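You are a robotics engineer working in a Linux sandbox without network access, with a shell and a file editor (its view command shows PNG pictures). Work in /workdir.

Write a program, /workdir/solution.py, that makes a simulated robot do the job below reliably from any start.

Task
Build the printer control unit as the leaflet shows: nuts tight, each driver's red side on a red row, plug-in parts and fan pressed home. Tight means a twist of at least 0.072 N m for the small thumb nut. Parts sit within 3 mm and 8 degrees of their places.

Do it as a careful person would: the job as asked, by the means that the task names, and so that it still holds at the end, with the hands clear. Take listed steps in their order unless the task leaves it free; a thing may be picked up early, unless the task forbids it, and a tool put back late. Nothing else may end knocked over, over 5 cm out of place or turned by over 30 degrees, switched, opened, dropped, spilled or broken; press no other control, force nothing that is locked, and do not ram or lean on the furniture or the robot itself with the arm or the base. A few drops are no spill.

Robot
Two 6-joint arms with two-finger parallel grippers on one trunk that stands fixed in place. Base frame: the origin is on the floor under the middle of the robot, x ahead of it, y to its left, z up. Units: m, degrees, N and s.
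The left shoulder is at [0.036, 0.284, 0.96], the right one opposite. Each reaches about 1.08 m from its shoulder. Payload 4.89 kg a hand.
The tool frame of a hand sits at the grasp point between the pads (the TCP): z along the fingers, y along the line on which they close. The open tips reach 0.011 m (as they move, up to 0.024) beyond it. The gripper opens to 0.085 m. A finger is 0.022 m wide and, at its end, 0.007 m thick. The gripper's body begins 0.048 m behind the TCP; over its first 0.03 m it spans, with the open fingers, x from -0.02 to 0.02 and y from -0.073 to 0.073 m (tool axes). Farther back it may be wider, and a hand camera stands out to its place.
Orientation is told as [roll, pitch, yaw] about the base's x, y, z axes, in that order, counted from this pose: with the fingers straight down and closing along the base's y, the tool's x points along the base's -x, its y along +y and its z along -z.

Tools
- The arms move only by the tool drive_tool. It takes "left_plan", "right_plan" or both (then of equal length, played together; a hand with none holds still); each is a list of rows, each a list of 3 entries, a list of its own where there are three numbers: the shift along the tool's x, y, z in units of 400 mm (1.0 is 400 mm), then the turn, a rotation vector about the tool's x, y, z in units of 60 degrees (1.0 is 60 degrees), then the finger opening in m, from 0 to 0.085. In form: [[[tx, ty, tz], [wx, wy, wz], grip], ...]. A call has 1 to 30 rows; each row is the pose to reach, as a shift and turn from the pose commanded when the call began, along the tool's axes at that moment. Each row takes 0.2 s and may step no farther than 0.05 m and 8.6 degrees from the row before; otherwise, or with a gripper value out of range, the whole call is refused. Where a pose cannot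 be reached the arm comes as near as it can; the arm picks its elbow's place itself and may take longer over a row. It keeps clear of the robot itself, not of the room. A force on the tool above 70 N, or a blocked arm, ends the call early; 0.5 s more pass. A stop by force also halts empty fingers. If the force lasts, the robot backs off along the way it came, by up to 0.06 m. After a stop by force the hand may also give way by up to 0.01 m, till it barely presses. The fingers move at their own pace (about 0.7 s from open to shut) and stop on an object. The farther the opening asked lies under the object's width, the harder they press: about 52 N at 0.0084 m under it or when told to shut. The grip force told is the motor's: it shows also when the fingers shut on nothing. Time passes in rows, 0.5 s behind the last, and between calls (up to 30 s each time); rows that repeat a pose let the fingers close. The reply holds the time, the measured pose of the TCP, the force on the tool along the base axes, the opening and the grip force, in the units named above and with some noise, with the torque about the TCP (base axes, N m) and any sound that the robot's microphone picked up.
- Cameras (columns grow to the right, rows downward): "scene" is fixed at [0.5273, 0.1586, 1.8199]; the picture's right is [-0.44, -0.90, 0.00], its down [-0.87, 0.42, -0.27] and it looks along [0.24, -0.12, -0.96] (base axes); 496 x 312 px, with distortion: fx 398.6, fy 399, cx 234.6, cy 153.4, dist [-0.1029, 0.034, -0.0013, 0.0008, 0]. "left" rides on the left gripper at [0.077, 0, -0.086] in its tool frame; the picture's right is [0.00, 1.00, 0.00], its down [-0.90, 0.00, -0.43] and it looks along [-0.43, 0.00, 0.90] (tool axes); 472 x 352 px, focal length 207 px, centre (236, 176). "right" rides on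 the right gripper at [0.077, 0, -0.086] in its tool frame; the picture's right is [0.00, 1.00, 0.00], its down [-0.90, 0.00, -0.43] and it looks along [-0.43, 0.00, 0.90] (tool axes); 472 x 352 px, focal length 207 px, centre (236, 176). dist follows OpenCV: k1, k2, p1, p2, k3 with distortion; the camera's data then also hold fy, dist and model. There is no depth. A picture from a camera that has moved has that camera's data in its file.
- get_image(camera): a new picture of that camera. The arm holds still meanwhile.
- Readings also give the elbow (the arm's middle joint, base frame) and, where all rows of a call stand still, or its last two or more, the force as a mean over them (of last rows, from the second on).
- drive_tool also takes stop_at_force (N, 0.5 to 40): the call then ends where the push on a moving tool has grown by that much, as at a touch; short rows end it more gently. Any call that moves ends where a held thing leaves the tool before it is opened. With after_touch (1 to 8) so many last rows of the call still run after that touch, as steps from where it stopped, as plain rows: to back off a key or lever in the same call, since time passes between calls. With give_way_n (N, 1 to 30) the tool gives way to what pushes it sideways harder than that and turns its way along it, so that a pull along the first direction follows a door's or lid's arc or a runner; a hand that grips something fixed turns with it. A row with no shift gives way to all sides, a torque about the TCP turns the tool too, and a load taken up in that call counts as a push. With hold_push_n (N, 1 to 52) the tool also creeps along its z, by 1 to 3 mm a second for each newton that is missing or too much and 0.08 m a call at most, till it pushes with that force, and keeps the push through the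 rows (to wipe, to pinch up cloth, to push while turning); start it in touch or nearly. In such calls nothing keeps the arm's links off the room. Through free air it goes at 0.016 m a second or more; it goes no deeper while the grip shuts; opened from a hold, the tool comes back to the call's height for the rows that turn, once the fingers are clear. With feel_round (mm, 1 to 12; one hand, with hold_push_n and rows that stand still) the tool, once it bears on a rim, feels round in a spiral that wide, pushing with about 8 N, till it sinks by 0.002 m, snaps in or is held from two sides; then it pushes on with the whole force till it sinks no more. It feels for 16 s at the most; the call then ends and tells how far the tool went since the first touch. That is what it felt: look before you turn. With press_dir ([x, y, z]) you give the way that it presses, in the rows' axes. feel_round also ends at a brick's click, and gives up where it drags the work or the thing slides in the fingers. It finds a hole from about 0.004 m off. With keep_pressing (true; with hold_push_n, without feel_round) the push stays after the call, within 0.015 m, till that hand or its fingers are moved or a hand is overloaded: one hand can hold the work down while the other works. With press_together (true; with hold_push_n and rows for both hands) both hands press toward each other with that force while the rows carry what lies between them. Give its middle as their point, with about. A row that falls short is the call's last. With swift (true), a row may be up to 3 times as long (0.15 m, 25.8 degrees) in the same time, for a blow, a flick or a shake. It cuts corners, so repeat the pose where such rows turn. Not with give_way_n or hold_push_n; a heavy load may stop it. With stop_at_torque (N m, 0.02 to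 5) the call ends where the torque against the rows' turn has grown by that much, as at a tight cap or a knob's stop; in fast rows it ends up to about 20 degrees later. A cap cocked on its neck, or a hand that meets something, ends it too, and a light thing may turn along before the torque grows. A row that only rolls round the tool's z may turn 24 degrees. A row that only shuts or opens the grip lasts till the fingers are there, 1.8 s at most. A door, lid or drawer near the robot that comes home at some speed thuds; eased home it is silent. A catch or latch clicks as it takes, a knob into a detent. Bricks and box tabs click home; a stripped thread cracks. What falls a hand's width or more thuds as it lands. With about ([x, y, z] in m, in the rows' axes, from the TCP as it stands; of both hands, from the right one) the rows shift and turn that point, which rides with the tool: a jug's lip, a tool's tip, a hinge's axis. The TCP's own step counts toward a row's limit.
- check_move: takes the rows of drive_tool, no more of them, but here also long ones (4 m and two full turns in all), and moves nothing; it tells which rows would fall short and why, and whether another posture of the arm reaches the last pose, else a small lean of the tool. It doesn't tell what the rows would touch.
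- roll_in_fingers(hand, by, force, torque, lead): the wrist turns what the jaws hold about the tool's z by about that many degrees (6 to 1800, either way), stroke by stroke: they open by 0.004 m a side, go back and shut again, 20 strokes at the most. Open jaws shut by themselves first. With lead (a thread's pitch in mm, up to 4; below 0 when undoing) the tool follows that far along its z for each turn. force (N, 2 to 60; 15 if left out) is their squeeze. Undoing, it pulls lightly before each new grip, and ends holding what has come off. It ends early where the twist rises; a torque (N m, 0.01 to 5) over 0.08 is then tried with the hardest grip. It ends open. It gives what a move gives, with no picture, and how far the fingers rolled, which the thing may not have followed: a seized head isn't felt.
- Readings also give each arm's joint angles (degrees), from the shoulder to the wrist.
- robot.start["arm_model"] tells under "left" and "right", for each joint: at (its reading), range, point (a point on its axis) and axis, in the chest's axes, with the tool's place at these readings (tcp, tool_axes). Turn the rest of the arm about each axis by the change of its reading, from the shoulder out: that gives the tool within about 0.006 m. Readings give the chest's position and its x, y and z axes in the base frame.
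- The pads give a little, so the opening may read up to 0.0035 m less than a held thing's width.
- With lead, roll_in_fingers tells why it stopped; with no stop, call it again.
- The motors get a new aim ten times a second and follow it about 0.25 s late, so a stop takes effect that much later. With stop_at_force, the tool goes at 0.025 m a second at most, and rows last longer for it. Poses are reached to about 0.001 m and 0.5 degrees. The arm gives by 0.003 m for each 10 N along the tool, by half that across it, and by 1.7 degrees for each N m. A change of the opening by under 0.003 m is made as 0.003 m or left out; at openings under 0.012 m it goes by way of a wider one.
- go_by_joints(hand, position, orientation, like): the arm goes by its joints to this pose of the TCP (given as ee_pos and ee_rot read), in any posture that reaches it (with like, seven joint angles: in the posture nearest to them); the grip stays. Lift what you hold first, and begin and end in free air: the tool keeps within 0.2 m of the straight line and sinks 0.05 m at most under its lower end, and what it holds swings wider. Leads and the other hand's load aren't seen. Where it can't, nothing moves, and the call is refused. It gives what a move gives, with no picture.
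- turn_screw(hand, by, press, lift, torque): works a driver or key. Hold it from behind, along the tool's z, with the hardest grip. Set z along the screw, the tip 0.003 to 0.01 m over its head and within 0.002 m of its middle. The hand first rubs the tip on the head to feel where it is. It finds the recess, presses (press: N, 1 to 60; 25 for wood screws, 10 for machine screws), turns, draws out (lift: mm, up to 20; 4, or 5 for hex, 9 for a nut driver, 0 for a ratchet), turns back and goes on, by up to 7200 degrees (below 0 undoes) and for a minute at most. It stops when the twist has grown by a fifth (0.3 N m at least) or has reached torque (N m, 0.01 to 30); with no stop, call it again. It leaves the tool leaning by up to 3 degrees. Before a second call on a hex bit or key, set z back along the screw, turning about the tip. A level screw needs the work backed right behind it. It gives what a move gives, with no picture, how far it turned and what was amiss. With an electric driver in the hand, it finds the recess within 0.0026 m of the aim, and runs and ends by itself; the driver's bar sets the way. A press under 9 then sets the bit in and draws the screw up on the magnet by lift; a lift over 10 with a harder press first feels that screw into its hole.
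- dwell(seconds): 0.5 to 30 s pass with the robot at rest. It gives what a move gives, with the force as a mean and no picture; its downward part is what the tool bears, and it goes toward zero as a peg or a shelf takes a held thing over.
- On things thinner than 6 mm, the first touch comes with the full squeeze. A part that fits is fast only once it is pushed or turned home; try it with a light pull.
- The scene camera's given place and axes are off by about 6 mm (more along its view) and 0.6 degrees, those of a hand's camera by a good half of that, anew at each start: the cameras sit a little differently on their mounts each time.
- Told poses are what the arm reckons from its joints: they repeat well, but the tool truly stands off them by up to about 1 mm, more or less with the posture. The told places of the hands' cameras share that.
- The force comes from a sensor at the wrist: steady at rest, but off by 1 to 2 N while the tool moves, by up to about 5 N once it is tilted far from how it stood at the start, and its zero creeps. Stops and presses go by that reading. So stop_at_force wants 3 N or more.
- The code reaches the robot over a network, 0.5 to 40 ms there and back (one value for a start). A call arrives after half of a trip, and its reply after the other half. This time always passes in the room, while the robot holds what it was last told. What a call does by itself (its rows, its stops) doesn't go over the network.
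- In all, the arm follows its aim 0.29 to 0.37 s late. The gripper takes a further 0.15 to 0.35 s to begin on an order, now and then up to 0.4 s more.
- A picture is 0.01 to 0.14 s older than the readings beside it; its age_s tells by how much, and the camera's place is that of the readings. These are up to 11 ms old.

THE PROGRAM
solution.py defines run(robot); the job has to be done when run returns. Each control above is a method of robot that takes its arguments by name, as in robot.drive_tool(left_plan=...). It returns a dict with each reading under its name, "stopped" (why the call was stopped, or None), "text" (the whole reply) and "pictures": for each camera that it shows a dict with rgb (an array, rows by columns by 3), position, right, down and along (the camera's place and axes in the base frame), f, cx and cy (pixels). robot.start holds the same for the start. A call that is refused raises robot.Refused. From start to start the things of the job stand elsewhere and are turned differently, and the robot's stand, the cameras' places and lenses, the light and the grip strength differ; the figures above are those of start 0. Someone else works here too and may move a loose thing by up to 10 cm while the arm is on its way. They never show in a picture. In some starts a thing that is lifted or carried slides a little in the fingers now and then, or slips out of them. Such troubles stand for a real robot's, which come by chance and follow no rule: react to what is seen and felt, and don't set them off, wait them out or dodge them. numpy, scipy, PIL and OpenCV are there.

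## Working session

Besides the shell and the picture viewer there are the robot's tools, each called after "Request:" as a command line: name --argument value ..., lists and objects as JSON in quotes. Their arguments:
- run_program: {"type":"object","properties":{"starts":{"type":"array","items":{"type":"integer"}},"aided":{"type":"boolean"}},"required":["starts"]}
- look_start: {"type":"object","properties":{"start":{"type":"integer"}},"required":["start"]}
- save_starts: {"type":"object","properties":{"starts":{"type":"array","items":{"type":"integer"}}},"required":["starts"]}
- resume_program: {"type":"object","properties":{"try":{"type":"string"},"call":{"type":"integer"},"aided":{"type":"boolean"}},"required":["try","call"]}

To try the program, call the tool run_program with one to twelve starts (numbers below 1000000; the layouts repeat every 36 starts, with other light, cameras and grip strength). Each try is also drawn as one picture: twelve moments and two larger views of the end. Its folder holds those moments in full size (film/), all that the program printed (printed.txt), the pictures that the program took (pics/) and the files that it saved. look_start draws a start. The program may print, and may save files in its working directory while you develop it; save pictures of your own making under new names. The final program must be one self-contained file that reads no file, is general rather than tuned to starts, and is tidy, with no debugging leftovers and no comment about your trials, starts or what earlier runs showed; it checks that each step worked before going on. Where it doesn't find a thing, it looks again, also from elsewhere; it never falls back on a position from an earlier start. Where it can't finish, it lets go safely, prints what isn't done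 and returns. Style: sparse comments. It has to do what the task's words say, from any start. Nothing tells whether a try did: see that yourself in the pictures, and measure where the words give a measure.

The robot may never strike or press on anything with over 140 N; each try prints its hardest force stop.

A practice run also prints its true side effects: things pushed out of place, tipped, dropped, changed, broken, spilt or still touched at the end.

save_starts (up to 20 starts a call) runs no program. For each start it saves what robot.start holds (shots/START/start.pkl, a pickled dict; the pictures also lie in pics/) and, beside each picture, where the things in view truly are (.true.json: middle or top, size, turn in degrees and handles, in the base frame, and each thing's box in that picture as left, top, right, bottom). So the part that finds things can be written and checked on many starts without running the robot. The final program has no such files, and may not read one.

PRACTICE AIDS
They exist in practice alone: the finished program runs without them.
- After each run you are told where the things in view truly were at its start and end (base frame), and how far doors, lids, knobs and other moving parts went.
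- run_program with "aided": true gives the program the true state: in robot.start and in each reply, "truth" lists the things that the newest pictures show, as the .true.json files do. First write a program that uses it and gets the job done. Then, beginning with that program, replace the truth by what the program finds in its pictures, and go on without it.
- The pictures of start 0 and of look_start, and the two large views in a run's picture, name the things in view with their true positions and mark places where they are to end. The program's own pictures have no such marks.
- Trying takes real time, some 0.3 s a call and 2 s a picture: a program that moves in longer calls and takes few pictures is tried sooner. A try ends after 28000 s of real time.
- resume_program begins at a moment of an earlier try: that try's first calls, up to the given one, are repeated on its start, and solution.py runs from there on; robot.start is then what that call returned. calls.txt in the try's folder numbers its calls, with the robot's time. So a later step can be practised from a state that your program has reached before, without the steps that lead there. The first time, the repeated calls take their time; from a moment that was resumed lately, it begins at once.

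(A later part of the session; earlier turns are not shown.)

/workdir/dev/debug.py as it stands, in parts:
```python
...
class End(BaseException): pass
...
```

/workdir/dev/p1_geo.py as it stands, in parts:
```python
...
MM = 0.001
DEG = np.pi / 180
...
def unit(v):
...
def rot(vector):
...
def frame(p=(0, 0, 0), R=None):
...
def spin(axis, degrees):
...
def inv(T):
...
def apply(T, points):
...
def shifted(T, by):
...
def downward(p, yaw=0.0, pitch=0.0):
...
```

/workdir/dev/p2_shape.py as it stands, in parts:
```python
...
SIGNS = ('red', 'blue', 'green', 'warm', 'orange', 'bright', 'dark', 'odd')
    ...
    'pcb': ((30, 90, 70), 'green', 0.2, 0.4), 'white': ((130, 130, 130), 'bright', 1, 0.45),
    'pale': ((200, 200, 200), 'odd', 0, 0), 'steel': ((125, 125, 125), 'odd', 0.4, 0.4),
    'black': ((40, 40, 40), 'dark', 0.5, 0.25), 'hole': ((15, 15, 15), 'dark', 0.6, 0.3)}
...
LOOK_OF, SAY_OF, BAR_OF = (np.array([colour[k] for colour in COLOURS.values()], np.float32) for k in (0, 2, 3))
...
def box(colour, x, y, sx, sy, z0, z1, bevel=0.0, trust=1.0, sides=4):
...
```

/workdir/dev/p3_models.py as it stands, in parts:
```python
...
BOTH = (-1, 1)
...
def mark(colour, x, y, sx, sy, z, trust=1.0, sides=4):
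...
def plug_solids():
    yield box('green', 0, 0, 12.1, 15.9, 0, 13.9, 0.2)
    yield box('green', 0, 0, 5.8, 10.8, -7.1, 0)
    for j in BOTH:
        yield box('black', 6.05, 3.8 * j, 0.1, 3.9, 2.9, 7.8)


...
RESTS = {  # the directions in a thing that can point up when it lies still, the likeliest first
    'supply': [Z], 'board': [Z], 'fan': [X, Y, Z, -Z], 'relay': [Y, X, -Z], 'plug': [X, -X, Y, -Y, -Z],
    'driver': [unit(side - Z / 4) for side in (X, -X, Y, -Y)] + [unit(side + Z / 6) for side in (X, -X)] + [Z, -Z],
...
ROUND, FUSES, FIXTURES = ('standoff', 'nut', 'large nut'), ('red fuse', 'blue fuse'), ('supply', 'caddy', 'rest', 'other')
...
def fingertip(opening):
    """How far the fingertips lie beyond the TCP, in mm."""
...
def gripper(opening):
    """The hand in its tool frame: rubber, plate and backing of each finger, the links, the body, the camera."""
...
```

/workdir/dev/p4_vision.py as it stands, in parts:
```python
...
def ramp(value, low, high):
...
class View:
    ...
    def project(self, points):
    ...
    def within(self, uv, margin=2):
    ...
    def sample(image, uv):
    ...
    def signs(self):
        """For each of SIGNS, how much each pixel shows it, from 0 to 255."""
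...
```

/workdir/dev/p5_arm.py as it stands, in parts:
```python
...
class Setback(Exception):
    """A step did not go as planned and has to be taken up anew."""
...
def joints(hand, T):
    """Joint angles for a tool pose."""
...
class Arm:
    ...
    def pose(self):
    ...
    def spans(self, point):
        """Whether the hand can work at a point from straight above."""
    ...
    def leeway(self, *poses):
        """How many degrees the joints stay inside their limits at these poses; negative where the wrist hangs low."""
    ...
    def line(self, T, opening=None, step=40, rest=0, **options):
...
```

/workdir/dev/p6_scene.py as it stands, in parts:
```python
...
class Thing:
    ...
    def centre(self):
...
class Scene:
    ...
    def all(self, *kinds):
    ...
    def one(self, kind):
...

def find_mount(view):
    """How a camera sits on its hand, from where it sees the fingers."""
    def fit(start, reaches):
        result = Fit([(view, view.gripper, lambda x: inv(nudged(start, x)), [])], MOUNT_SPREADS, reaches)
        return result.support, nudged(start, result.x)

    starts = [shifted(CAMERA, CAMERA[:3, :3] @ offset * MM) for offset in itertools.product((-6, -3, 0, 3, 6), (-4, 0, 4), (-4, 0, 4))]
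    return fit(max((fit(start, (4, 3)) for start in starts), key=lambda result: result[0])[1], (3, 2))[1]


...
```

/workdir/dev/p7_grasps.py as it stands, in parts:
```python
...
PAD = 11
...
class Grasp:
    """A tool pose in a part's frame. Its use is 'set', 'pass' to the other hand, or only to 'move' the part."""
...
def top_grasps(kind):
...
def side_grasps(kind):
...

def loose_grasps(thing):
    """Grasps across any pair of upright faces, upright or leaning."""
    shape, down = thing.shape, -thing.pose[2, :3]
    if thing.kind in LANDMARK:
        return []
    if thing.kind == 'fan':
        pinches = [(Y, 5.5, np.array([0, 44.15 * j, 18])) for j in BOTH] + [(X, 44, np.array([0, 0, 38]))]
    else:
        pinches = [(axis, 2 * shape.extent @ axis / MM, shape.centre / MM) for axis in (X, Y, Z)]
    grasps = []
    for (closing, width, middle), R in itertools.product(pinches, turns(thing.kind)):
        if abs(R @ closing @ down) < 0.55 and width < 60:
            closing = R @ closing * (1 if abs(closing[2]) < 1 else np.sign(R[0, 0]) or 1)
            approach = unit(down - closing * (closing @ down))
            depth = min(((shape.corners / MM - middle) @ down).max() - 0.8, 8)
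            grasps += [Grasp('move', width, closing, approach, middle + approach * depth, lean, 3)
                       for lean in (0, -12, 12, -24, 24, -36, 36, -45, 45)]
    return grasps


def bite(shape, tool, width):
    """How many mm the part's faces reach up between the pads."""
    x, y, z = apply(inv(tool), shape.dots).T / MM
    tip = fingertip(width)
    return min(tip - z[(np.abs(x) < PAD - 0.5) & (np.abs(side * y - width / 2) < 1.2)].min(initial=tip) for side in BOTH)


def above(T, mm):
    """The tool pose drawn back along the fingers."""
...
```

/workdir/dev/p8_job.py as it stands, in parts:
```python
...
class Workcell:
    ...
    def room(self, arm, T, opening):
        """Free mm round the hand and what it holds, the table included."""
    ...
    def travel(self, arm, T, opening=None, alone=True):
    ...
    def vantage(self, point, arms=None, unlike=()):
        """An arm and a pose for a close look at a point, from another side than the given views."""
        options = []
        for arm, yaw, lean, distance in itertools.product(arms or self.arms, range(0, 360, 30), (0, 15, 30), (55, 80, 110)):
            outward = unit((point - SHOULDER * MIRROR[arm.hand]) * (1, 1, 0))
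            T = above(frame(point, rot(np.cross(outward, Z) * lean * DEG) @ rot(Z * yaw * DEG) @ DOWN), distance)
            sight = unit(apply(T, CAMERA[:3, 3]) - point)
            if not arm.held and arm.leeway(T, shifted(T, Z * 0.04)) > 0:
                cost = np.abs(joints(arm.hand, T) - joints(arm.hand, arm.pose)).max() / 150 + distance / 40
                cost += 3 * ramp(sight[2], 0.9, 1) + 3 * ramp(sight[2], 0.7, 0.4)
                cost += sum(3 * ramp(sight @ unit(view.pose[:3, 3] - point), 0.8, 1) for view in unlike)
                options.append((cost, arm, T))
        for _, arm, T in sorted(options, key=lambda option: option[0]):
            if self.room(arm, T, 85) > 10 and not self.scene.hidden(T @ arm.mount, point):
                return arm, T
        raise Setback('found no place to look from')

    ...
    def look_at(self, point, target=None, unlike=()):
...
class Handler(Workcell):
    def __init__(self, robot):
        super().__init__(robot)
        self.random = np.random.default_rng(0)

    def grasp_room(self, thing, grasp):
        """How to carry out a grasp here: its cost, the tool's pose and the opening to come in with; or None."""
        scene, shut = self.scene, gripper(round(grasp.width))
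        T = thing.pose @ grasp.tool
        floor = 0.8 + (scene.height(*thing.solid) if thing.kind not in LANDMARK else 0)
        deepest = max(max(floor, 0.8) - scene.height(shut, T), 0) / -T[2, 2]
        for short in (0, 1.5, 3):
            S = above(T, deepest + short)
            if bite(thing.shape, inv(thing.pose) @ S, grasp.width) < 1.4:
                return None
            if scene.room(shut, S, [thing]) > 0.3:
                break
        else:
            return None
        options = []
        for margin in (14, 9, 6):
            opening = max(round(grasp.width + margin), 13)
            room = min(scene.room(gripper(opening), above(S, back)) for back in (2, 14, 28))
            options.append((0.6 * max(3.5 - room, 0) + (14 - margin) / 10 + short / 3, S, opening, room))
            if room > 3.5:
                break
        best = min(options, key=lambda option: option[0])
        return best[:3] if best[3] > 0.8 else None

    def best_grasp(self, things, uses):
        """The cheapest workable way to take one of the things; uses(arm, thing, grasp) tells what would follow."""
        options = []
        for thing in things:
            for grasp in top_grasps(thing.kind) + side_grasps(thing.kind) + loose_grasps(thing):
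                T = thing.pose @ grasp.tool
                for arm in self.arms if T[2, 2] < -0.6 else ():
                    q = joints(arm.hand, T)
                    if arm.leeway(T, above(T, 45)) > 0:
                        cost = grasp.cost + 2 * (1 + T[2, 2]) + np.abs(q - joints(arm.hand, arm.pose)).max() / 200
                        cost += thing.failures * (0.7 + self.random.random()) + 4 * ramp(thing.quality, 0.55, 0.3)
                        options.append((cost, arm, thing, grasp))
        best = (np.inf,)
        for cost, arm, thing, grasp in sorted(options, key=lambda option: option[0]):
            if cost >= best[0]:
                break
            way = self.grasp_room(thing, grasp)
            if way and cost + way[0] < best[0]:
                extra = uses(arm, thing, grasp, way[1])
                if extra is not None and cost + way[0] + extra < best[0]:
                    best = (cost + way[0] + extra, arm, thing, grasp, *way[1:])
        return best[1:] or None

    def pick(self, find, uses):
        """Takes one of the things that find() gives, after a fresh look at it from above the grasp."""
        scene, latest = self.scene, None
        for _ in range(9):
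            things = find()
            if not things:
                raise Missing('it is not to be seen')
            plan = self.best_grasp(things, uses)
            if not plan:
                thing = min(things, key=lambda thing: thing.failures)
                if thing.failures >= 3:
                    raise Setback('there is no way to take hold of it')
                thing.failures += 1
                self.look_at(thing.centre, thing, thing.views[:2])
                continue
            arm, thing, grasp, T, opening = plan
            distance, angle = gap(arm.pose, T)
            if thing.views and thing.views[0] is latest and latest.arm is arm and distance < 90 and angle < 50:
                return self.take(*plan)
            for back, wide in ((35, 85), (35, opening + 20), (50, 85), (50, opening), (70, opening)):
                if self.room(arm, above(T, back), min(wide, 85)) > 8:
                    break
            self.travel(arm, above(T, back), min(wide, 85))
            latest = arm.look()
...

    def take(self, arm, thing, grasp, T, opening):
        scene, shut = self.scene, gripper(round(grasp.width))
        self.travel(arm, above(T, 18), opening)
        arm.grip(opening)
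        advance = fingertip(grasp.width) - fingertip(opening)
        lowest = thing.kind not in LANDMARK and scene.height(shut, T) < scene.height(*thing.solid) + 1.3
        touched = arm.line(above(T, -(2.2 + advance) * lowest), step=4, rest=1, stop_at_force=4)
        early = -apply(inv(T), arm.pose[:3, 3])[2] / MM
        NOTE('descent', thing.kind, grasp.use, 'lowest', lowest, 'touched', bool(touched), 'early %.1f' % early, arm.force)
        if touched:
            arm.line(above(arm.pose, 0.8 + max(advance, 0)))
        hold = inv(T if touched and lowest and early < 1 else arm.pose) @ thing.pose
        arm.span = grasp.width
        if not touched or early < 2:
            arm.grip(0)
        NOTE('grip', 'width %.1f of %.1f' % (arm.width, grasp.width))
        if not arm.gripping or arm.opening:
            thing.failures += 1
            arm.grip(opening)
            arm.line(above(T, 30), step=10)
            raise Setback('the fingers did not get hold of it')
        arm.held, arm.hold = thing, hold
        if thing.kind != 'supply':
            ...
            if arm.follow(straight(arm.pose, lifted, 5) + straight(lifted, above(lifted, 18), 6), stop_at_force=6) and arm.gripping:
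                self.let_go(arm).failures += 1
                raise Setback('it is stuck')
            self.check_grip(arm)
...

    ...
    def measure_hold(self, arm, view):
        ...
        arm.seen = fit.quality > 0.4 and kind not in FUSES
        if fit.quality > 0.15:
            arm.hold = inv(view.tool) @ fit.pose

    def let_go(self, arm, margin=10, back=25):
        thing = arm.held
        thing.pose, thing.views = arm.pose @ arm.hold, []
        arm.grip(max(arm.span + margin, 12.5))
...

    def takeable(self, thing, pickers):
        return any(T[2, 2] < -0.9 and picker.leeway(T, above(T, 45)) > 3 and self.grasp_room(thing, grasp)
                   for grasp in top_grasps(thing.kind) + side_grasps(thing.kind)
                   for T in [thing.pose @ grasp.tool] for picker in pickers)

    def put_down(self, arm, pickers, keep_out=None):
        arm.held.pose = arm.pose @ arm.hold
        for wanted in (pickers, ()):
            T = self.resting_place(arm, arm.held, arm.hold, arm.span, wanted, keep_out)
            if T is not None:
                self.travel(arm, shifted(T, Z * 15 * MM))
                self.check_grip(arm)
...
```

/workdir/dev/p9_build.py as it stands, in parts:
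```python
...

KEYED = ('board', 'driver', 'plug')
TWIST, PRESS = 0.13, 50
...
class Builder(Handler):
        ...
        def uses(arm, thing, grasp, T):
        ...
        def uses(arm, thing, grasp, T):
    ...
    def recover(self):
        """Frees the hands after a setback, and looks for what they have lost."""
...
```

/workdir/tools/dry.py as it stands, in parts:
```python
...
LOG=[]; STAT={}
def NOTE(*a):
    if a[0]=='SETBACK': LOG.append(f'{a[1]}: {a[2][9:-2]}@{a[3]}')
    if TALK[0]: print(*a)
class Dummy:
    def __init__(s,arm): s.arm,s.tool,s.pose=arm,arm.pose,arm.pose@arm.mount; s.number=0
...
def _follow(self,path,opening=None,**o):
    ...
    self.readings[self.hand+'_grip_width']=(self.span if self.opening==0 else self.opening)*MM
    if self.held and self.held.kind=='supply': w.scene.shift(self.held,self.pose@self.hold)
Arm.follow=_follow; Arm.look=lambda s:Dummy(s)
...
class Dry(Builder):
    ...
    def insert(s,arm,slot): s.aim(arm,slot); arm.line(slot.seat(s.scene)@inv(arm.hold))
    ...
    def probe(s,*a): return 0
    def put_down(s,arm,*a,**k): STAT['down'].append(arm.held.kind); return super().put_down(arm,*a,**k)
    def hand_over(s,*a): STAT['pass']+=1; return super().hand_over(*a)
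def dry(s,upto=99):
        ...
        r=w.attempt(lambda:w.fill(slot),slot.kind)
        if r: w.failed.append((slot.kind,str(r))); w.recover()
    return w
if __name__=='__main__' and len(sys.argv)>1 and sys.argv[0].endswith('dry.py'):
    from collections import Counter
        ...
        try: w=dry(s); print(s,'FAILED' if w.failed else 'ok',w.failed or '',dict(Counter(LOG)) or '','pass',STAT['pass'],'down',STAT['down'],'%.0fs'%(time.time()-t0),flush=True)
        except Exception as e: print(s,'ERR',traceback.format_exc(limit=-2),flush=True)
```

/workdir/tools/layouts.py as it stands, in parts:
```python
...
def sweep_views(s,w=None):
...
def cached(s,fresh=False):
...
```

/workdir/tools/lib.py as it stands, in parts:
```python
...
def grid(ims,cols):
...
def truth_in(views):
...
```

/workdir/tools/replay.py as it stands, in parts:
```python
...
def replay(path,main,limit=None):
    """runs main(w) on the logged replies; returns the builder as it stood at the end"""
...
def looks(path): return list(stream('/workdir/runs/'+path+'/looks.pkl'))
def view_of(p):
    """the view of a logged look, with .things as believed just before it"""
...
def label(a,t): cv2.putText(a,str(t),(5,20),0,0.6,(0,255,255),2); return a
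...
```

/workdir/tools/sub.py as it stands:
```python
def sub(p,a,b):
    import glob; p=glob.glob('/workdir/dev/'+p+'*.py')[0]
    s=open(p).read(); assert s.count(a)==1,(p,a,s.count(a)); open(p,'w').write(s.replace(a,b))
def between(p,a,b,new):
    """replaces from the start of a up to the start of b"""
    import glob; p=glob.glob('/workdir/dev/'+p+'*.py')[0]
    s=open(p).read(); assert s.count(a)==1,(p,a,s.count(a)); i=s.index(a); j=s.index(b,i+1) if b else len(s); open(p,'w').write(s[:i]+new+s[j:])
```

View /workdir/v/a.png

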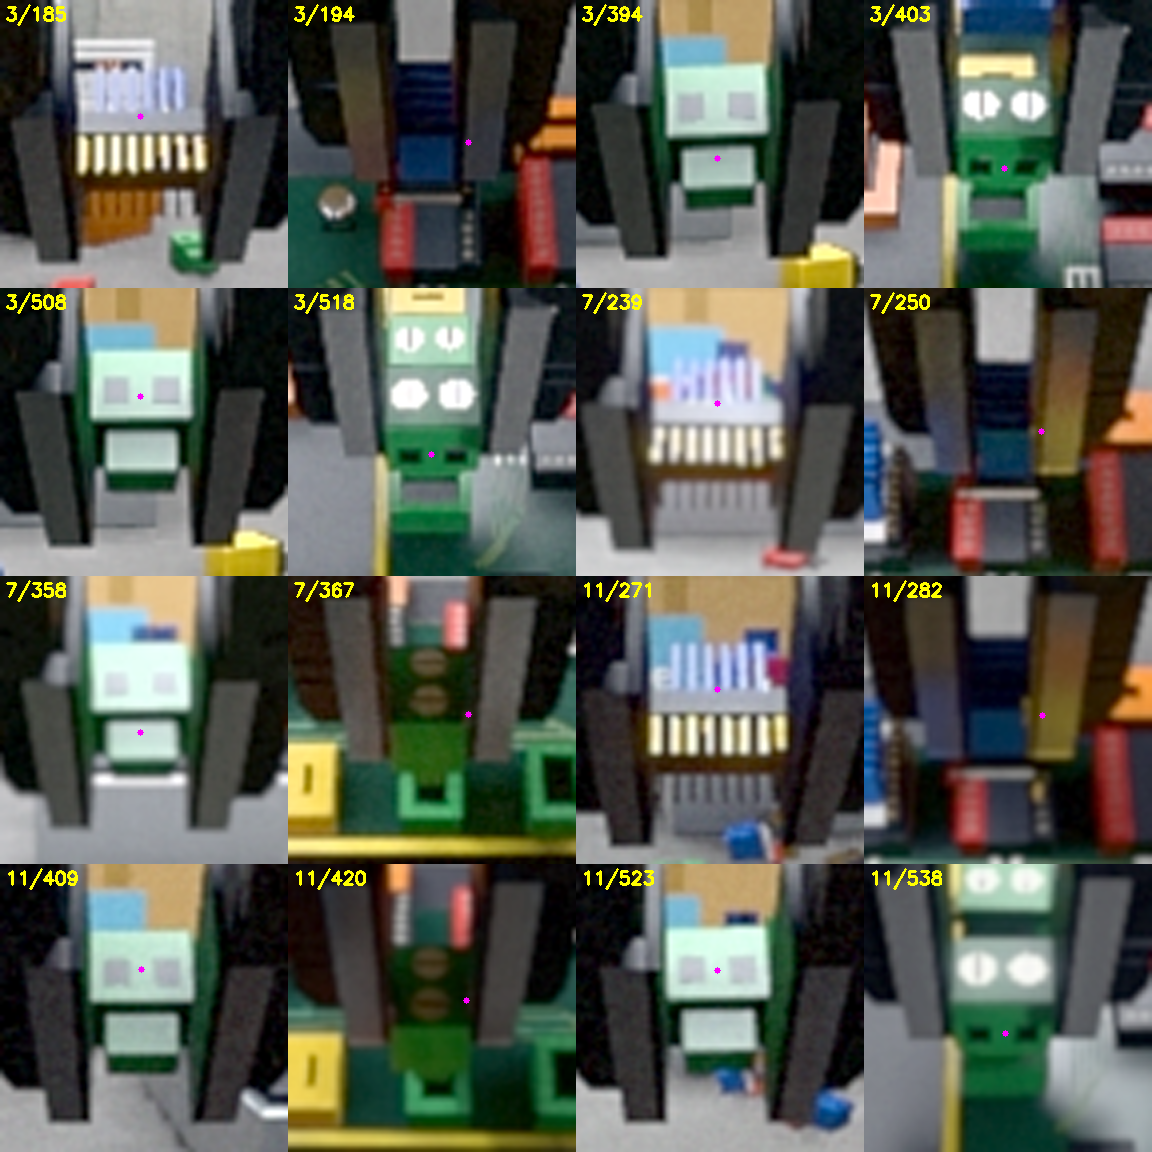

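```bash
cd /workdir; cat > /tmp/t2.py <<'E'
exec(open('/workdir/tools/replay.py').read())
def redness(view,T):
    out=[]
    for side in BOTH:
        pts=np.array([(side*x,y,z) for x in (5.7,6.35,7) for y in (-10.25,10.25) for z in (0.8,1.6,2.4,3.2,4)])*MM
        P=apply(T,pts); d=np.linalg.norm(P-view.pose[:3,3],axis=1); P=P[d<np.median(d)]
        uv=view.project(P)[None]; out.append((view.sample(view.signs[0],uv)/255).mean()); out.append(view.sample(view.free,uv).mean())
    return np.round(out,2)
for r in ('017_start2','017_start3','017_start7','017_start11'):
    for p in looks(r):
        if p['held']=='driver' and abs(p['hold'][2,2])>0.9:
            v=view_of(p); T=v.tool@p['hold']
            print(r,p['call'],redness(v,T))
E
python3 /tmp/t2.py
```

```text
017_start2 183 [0.94 1.   0.   1.  ]
017_start2 188 [1. 1. 0. 1.]
017_start2 193 [0.97 1.   0.   1.  ]
017_start3 194 [0.95 1.   0.   1.  ]
017_start3 199 [0.96 1.   0.   1.  ]
017_start3 204 [0.95 1.   0.   1.  ]
017_start3 241 [0.98 1.   0.   1.  ]
017_start3 246 [0.77 1.   0.   1.  ]
017_start3 258 [0.75 1.   0.   1.  ]
017_start3 263 [0.9 1.  0.  1. ]
017_start7 207 [0.71 1.   0.   1.  ]
017_start7 212 [0.98 1.   0.   1.  ]
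017_start7 250 [0.56 1.   0.   1.  ]
017_start7 253 [0.95 1.   0.   1.  ]
017_start11 236 [0.96 1.   0.   1.  ]
017_start11 241 [0.97 1.   0.   1.  ]
017_start11 246 [0.93 1.   0.   1.  ]
017_start11 282 [0.89 1.   0.   1.  ]
017_start11 287 [0.72 1.   0.   1.  ]
```

```bash
cd /workdir; cat > /tmp/e.py <<'E'
import sys; sys.path.insert(0,'tools')
from sub import *
sub('p3',"""        yield box('black', 6.05, 3.8 * j, 0.1, 3.9, 2.9, 7.8)
""","""        yield box('dull', 0, 3.8 * j, 12.2, 3.9, 2.9, 7.8, trust=0.6)
        yield mark('pale', 0, 3.75 * j, 5.7, 5.7, 13.9, 0.5, 28)
""")
sub('p2',"'pale': ((200, 200, 200), 'odd', 0, 0),","'pale': ((200, 200, 200), 'odd', 0, 0), 'dull': ((60, 60, 60), 'odd', 0, 0),\n   ")
sub('p3',"'relay': [Y, X, -Z], 'plug': [X, -X, Y, -Y, -Z],","'relay': [Y, X, -Z, Z], 'plug': [X, Y, -Z, Z],")
sub('p9',"KEYED = ('board', 'driver', 'plug')","KEYED = ('board', 'driver')")
sub('p7',"def bite(shape",'''def awkward_grasps(thing):
    """Grasps from any side and off the middle of the pads, for a part that lies hemmed in."""
    dots, down, grasps = thing.shape.dots / MM, -thing.pose[2, :3], []
    if thing.shape.radius > 0.03:
        return grasps
    square = np.eye(3)[np.abs(down).argmin()]
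    depth = max((dots @ down).max() - 0.8, (dots @ down).min() + 4)
    for yaw in range(0, 360, 15):
        closing = rot(down * yaw * DEG) @ unit(square - down * (square @ down))
        along = np.cross(closing, down)
        ends = (dots @ closing).min(), (dots @ closing).max()
        contacts = [dots[np.abs(dots @ closing - end) < 1.5] @ along for end in ends]
        first, last = max(x.min() for x in contacts) + 4 - PAD, min(x.max() for x in contacts) - 4 + PAD
        skew = 0 if thing.kind in ROUND and abs(down[2]) > 0.9 else abs((yaw + 45) % 90 - 45)
        for offset in np.linspace(first, last, 5) if first < last else ():
            tip = closing * np.mean(ends) + along * offset + down * depth
            cost = 4 + skew / 25 + abs(offset - (first + last) / 2) / 10
            grasps += [Grasp('move', ends[1] - ends[0], closing, down, tip, lean, cost) for lean in (0, -12, 12, -24, 24, -36, 36)]
    return grasps


def bite(shape''')
between('p8',"        for short in (0, 1.5, 3):","        options = []\n        for margin",'''        for short in (0, 1.5, 3, 5, 7, 9, 11):
            S = above(T, deepest + short)
            if bite(thing.shape, inv(thing.pose) @ S, grasp.width) < (1.4 if short < 4 or grasp.use == 'move' else 4):
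                return None
            if scene.room(shut, S, [thing]) > 0.3:
                break
        else:
            return None
''')
between('p8',"    def best_grasp(","    def pick(",'''    def best_grasp(self, things, uses):
        """The cheapest workable way to take one of the things; uses(arm, thing, grasp, T) tells the cost of what follows."""
        best = (np.inf,)
        for least, grasps in ((0, usual_grasps), (6, awkward_grasps)):
            options = [(self.grasp_cost(arm, thing, grasp), arm, thing, grasp)
                       for thing in things if best[0] > least for grasp in grasps(thing) for arm in self.arms]
            for cost, arm, thing, grasp in sorted(options, key=lambda option: option[0]):
                if cost >= best[0]:
                    break
                way = self.grasp_room(thing, grasp)
                if way and cost + way[0] < best[0]:
                    extra = uses(arm, thing, grasp, way[1])
                    if extra is not None and cost + way[0] + extra < best[0]:
                        best = (cost + way[0] + extra, arm, thing, grasp, *way[1:])
        return best[1:] or None

    def grasp_cost(self, arm, thing, grasp):
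        T = thing.pose @ grasp.tool
        if T[2, 2] > -0.6 or arm.leeway(T, above(T, 45)) <= 0:
            return np.inf
        cost = grasp.cost + 2 * (1 + T[2, 2]) + np.abs(joints(arm.hand, T) - joints(arm.hand, arm.pose)).max() / 200
        alike = [np.linalg.norm(miss[:3, 3] - T[:3, 3]) < 10 * MM and abs(miss[:3, 1] @ T[:3, 1]) > 0.95 for miss in self.misses]
        return cost + 2.5 * sum(alike) + thing.failures + 4 * ramp(thing.quality, 0.55, 0.3)

''')
sub('p8',"self.random = np.random.default_rng(0)","self.misses = []")
between('p7',"def loose_grasps(thing):","    shape, down",'''def usual_grasps(thing):
    return top_grasps(thing.kind) + side_grasps(thing.kind) + loose_grasps(thing)


def loose_grasps(thing):
    """Grasps across any pair of upright faces, upright or leaning."""
''')
sub('p8',"""        NOTE('grip', 'width %.1f of %.1f' % (arm.width, grasp.width))
        if not arm.gripping or arm.opening:
            thing.failures += 1
""","""        NOTE('grip', 'width %.1f of %.1f' % (arm.width, grasp.width))
        if grasp.use == 'move' and not arm.opening and arm.width > 2.5:
            arm.span = arm.width
        if not arm.gripping or arm.opening:
            self.misses.append(T)
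""")
sub('p8',"""                self.let_go(arm).failures += 1
""","""                self.misses.append(T)
                self.let_go(arm)
""")
between('p8',"    def takeable(","    def put_down(",'''    def takeable(self, thing, pickers):
        """Whether one of the pickers could take the thing with room to spare."""
        for grasp in top_grasps(thing.kind) + side_grasps(thing.kind):
            T = thing.pose @ grasp.tool
            if T[2, 2] < -0.9 and any(picker.leeway(T, above(T, 45)) > 5 for picker in pickers):
                way = self.grasp_room(thing, grasp)
                if way and self.scene.room(gripper(way[2]), way[1], [thing]) > 8:
                    return True
        return False

''')
sub('p8',"""        if fit.quality > 0.15:
            arm.hold = inv(view.tool) @ fit.pose
""","""        if fit.quality > 0.15:
            arm.hold = inv(view.tool) @ fit.pose
        if kind == 'driver' and arm.hold[2, 2] < -0.9 and turned_round(view, view.tool @ arm.hold):
            NOTE('FLIP')
            arm.hold = arm.hold @ spin(Z, 180)
""")
sub('p6',"def find_mount(view):",'''def turned_round(view, T):
    """Whether a driver, seen along its rows, shows its red side where the pose T has the black one."""
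    end = np.sign(apply(inv(T), view.pose[:3, 3])[1]) * 10.25
    red, black = (view.sample(view.signs[SIGNS.index('red')], view.project(apply(T, points * MM))[None]).mean() / 255
                  for side in BOTH for points in [np.array([(side * x, end, z) for x in (5.7, 6.35, 7) for z in (1, 2, 3, 4)])])
    return black > max(red, 0.35)


def find_mount(view):''')
E
python3 /tmp/e.py; cat /tmp/d2.txt | cut -c1-200 | grep -v " ok   pass"; timeout 500 python3 tools/dry.py 0 1 4 10 12 17 18 8 | cut -c1-300
```

```text
8 FAILED [('driver', 'there is no way to take hold of it')] {'driver: there is no way to take hold of it@pick': 6} pass 9 down ['standoff', 'fan', 'driver', 'plug'] 32s
0 ok   pass 10 down ['standoff', 'fan', 'driver', 'red fuse', 'relay'] 26s
1 FAILED [('red fuse', 'there is no way to take hold of it')] {'red fuse: there is no way to take hold of it@pick': 6} pass 9 down ['fan', 'relay', 'blue fuse', 'plug', 'plug'] 30s
4 ok   pass 10 down ['nut', 'standoff', 'driver', 'driver', 'red fuse'] 28s
10 ok   pass 10 down ['fan', 'nut', 'driver', 'red fuse', 'blue fuse', 'plug'] 27s
12 FAILED [('blue fuse', 'there is no way to take hold of it')] {'blue fuse: there is no way to take hold of it@pick': 6} pass 9 down ['relay', 'fan', 'plug'] 32s
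17 ok   pass 10 down ['driver', 'red fuse', 'blue fuse'] 26s
18 FAILED [('blue fuse', 'there is no way to take hold of it')] {'blue fuse: there is no way to take hold of it@pick': 6} pass 8 down ['nut', 'nut', 'plug', 'relay'] 23s
8 ok   pass 10 down ['standoff', 'fan', 'driver', 'driver', 'plug'] 33s
```

```bash
cd /workdir; cat > /tmp/t4.py <<'E'
exec(open('/workdir/tools/layouts.py').read())
ims=[]
for s,ks in ((1,(4,)),(18,(5,11)),(12,(4,))):
    w,views=sweep_views(s)
    for k in ks: ims.append(label(cv2.resize(raw(views[k]),None,fx=1.3,fy=1.3),f'{s}/{k}'))
grid(ims,2)
print([ (t['name'],t['centre'],t.get('size'),t.get('tilt')) for t in truth_in(views) if t['name'] not in NAMES])
E
python3 /tmp/t4.py
```

```text
[]
```

View /workdir/v/a.png

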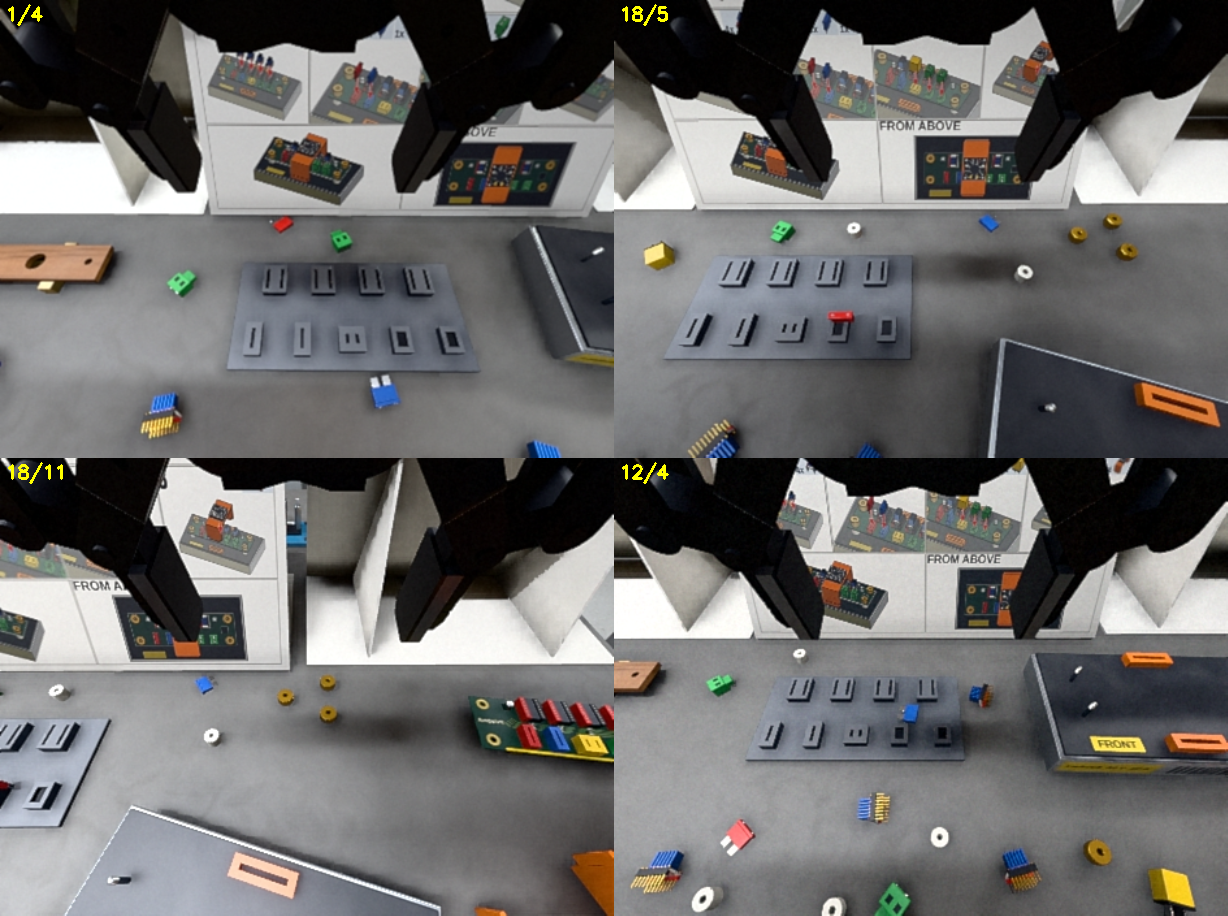

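```bash
cd /workdir; cat > /tmp/t5.py <<'E'
exec(open('/workdir/tools/layouts.py').read())
for s in (1,12,18,0,5,30):
    w=cached(s); _,views=sweep_views(s,w); sc=w.scene
    best=[]
    for dx in np.arange(-10,25,2):
      for a in range(0,50,2):
        ys,hs=np.meshgrid(np.arange(0.12,0.3,0.002),np.arange(0.012,0.06,0.002))
        P=np.stack([sc.back+dx*MM+hs*np.tan(a*DEG),ys,sc.table+hs],-1); S=[]
        for v in views[:6]:
            uv=v.project(P); S.append((v.sample(v.image[...,0],uv),(v.sample(v.free,uv)>0.99)&v.within(uv)))
        t=[]
        for (A,ma),(B,mb) in itertools.combinations(S,2):
            m=ma&mb
            if m.sum()>500: t.append(np.corrcoef(A[m],B[m])[0,1])
        best.append((np.mean(t),dx,a,len(t)))
    print(s,round(sc.back,3),max(best))
E
python3 /tmp/t5.py; cat > /tmp/t6.py <<'E'
exec(open('/workdir/tools/layouts.py').read())
s=18; w=cached(s); _,views=sweep_views(s,w); sc=w.scene
ims=[]
for k in (9,10,11,8):
    v=views[k]; a=cv2.resize(np.ascontiguousarray(np.clip(v.rgb,0,255).astype(np.uint8)[...,::-1]),None,fx=1.3,fy=1.3)
    ims.append(label(np.ascontiguousarray(a[::-1,::-1]),k))
grid(ims,2)
E
python3 /tmp/t6.py
```

```text
1 0.974 (0.9810619134926529, -4, 30, 3)
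12 1.028 (0.9878148743320518, -8, 30, 3)
18 0.978 (0.9809786695764581, -8, 30, 3)
0 0.976 (0.978765142424166, -4, 26, 6)
5 1.08 (0.9615547982724566, -10, 30, 3)
30 0.962 (0.9832264246167934, -8, 32, 10)
```

View /workdir/v/a.png

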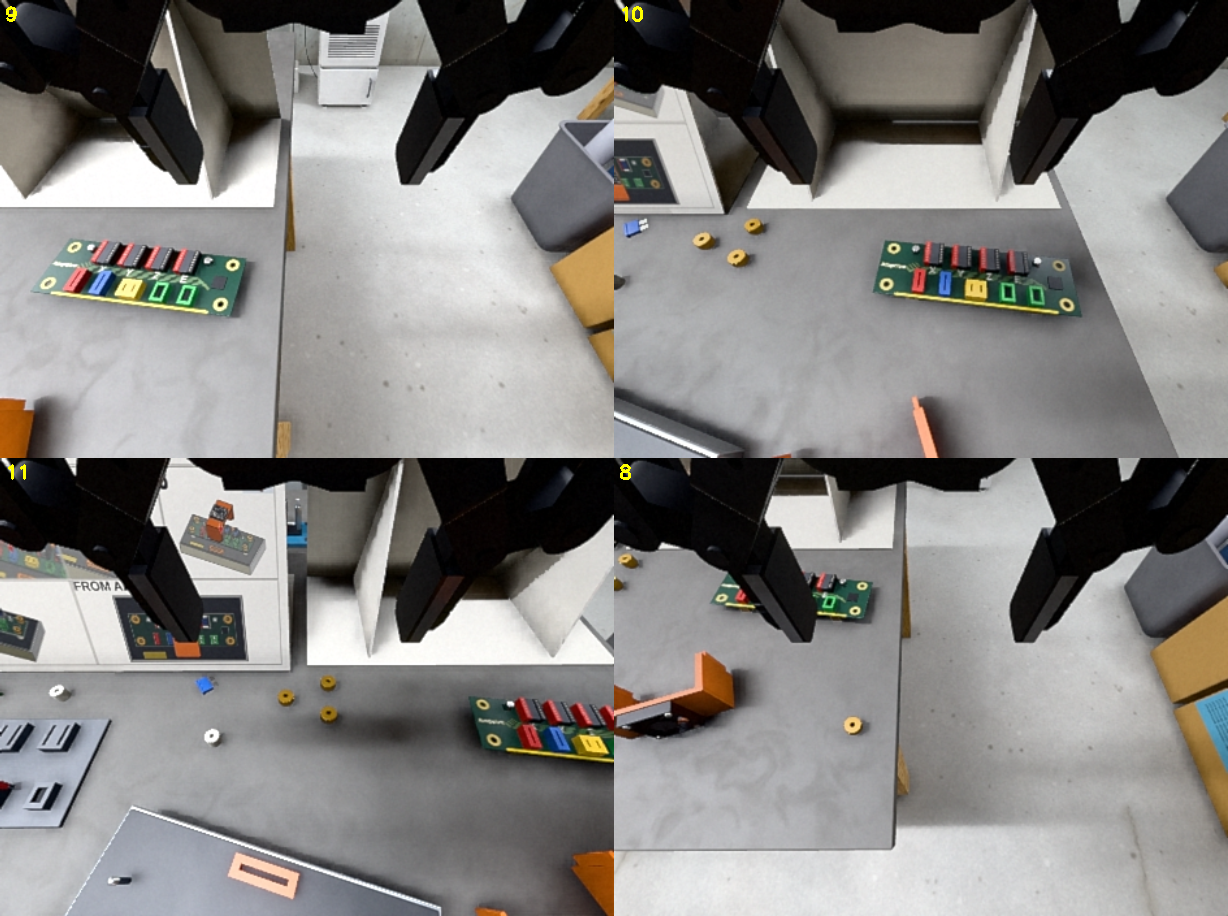

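```bash
cd /workdir; cat > /tmp/e.py <<'E'
import sys; sys.path.insert(0,'tools')
from sub import *
sub('p8',"for short in (0, 1.5, 3, 5, 7, 9, 11):","for short in (0, 1, 2, 3, 5, 7, 9, 11):")
between('p8',"            if not plan:\n","            arm, thing, grasp, T, opening = plan",'''            if not plan:
                thing = min(things, key=lambda thing: thing.failures)
                thing.failures += 1
                if thing.failures >= 2 and not self.draw_out(thing) and thing.failures >= 4:
                    raise Setback('there is no way to take hold of it')
                self.look_at(thing.centre, thing, thing.views[:2])
                continue
''')
sub('p8',"    def take(self, arm, thing, grasp, T, opening):",'''    def strokes(self, thing):
        """The ways to slide a thing with a fingertip on its top to where it can be gripped: arm, first pose, shift."""
        scene, hand, dots = self.scene, gripper(0), apply(thing.pose, thing.shape.dots)
        top = dots[dots[:, 2] > dots[:, 2].max() - 1.5 * MM].mean(0)
        poses = [downward(top, yaw, lean) for lean in (0, -12, 12, -24, 24, -36, 36) for yaw in range(0, 360, 15)]
        poses = [T @ frame(np.array([(PAD - 2) * -np.sign(T[2, 0].round(3)), 0, -fingertip(0)]) * MM) for T in poses]
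        poses = [(arm, T) for T in poses for arm in self.arms
                 if arm.leeway(T, above(T, 30)) > 0 and scene.room(hand, shifted(T, Z * MM), [thing]) > 0.3]
        raised = shifted(thing.pose, Z * 1.5 * MM)
        least = min(scene.room(thing.shape, raised, [thing]), 1) - 1
        for distance, turn in itertools.product((30, 55, 80), sorted(range(-165, 181, 15), key=abs)):
            shift = rot(Z * turn * DEG) @ X * -distance * MM
            steps = np.outer(np.linspace(0, 1, distance // 4)[1:], shift)
            if (top + shift)[0] < scene.front + 0.04 or any(scene.room(thing.shape, shifted(raised, step), [thing]) < least for step in steps):
                continue
            scene.things.remove(thing)
            grippable = self.best_grasp([Thing(thing.kind, shifted(thing.pose, shift * 0.7))], lambda *_: 0)
            scene.things.append(thing)
            for arm, T in poses if grippable else ():
                if arm.leeway(shifted(T, shift)) > 0 and all(scene.room(hand, shifted(T, step + Z * MM), [thing]) > 0.3 for step in steps):
                    yield arm, T, shift

    def draw_out(self, thing):
        """Slides a small part that the fingers cannot get round to a freer place; tells whether there was a way."""
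        arm, T, shift = next(self.strokes(thing) if thing.shape.radius < 0.03 else iter(()), (None,) * 3)
        if not arm:
            return False
        self.travel(arm, above(T, 20), 0)
        touched = arm.line(shifted(T, -Z * 3 * MM), step=3, rest=1, stop_at_force=3)
        NOTE('draw out', thing.kind, bool(touched), (arm.pose[:3, 3] - T[:3, 3]) / MM, shift / MM, T[:3, 2])
        if touched:
            arm.line(shifted(arm.pose, shift), step=3, hold_push_n=4, press_dir=(-arm.pose[2, :3]).tolist(), stop_at_force=12)
            thing.pose, thing.views = shifted(thing.pose, (arm.pose[:3, 3] - T[:3, 3]) * (1, 1, 0)), []
        arm.line(above(arm.pose, 25), step=8)
        return True

    def take(self, arm, thing, grasp, T, opening):''')
sub('p8',"        for _ in range(9):\n            things = find()","        for _ in range(12):\n            things = find()")
E
python3 /tmp/e.py; sed -i "s/    elif 'stop_at_force' in o and not self.held: T=.*/&\n    touch='stop_at_force' in o and o['stop_at_force']==3/; s/    if self.held and self.held.kind=='supply': w.scene.shift(self.held,self.pose@self.hold)/&\n    if touch: STAT['down'].append('DRAG'); return 'touch'/" tools/dry.py; cat /tmp/d2.txt | cut -c1-200 | grep -v " ok   pass"; wc -l /tmp/d2.txt; timeout 500 python3 tools/dry.py 1 12 18 | cut -c1-300
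```

```text
8 FAILED [('driver', 'there is no way to take hold of it')] {'driver: there is no way to take hold of it@pick': 6} pass 9 down ['standoff', 'fan', 'driver', 'plug'] 32s
14 FAILED [('plug', 'it could not be brought within reach')] {'plug: it could not be brought within reach@fetch': 6} pass 9 down ['standoff', 'driver', 'driver', 'blue fuse', 'plug', 'plug', 'plug', '
16 FAILED [('fan', 'it could not be brought within reach')] {'fan: it could not be brought within reach@fetch': 6} pass 9 down ['nut', 'nut', 'standoff', 'plug', 'driver', 'nut', 'driver', 'red fuse',
23 FAILED [('board', 'there is no way to take hold of it'), ('driver', 'it could not be brought within reach'), ('driver', 'it could not be brought within reach'), ('plug', 'there is no way to take ho
13 /tmp/d2.txt
1 ok   pass 10 down ['fan', 'relay', 'DRAG', 'red fuse', 'blue fuse', 'plug', 'plug'] 31s
12 ok   pass 10 down ['relay', 'fan', 'DRAG', 'blue fuse', 'plug'] 35s
18 ok   pass 9 down ['nut', 'nut', 'DRAG', 'blue fuse', 'plug', 'relay'] 25s
```

```bash
cd /workdir; python3 - <<'E'
s=open('tools/dry.py').read()
s=s.replace("        if r: w.failed.append((slot.kind,str(r))); w.recover()","        if r: w.failed.append((slot.kind,str(r))); break")
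s=s.replace("    if a[0]=='SETBACK': LOG.append(f'{a[1]}: {a[2][9:-2]}@{a[3]}')","    if a[0]=='SETBACK':\n        LOG.append(f'{a[1]}: {a[2][9:-2]}@{a[3]}')\n        if LOG.count(LOG[-1])>=2: raise End()")
s=s.replace("        except Exception as e: print(s,'ERR'","        except End: print(s,'FAILED',dict(Counter(LOG)),STAT['down'][-6:],flush=True)\n        except Exception as e: print(s,'ERR'")
open('tools/dry.py','w').write(s)
E
(timeout 1500 python3 tools/dry.py 24 25 26 27 28 29 30 31 33 34 35 > /tmp/d2.txt 2>&1 &); timeout 550 python3 tools/dry.py 14 16 23 | cut -c1-300
```

```text
14 FAILED {'plug: it could not be brought within reach@fetch': 2} ['plug', 'plug', 'plug', 'plug', 'plug', 'plug']
16 FAILED {'fan: it could not be brought within reach@fetch': 2} ['fan', 'fan', 'fan', 'fan', 'fan', 'fan']
23 FAILED {'board: there is no way to take hold of it@pick': 2} ['nut']
```

```bash
cd /workdir; cat > /tmp/t7.py <<'E'
exec(open('/workdir/tools/dry.py').read().replace("__name__=='__main__'","False"))
def topdown(w,name='a'):
    a=np.full((520,1300,3),255,np.uint8); sc=w.scene
    px=lambda p:(int(650-p[1]*1000),int(1100-p[0]*1000))
    for x in (sc.front,sc.back): cv2.line(a,px((x,0.65)),px((x,-0.65)),(0,0,0),1)
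    for t in sorted(sc.things,key=lambda t:t.centre[2]):
        for i in range(len(t.shape.mid)):
            c=t.shape.mid[i]+t.shape.half[i]*np.array(list(itertools.product((-1,1),repeat=3)))
            h=cv2.convexHull(np.array([px(p) for p in apply(t.pose,c)]))
            cv2.fillPoly(a,[h],LOOK_OF[t.shape.tint[i]][::-1].tolist()); cv2.polylines(a,[h],True,(0,0,0),1)
    for arm in w.arms:
        for y in np.arange(-0.6,0.6,0.01):
            xs=[x for x in np.arange(0.6,1.1,0.005) if arm.spans(np.array([x,y,sc.table+0.01]))]
            if xs: cv2.circle(a,px((max(xs),y)),1,(0,0,255),-1)
    return a
if __name__=='__main__' and sys.argv[0].endswith('t7.py'):
  ims=[]
  for s in (14,16,23):
    try: dry(s)
    except End: pass
    w=WORLD[0]; ims.append(label(topdown(w),s))
    print(s,[(t.kind,t.centre.round(3),t.pose[2,:3].round(2)) for t in w.scene.things if t.kind in('plug','fan','board') and not t.placed])
  grid(ims,1)
E
python3 /tmp/t7.py
```

```text
14 [('fan', array([ 0.71 , -0.066,  0.752]), array([1.  , 0.  , 0.01])), ('plug', array([ 0.8  , -0.176,  0.736]), array([-1.,  0., -0.]))]
16 [('fan', array([ 0.76 , -0.442,  0.753]), array([1., 0., 0.]))]
23 [('board', array([ 0.925, -0.402,  0.745]), array([0., 0., 1.])), ('fan', array([ 0.77 , -0.426,  0.748]), array([ 1.  , -0.01, -0.  ])), ('plug', array([0.678, 0.073, 0.736]), array([ 0.02,  0.  , -1.  ])), ('plug', array([ 0.919, -0.188,  0.736]), array([ 0., -0., -1.]))]
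```

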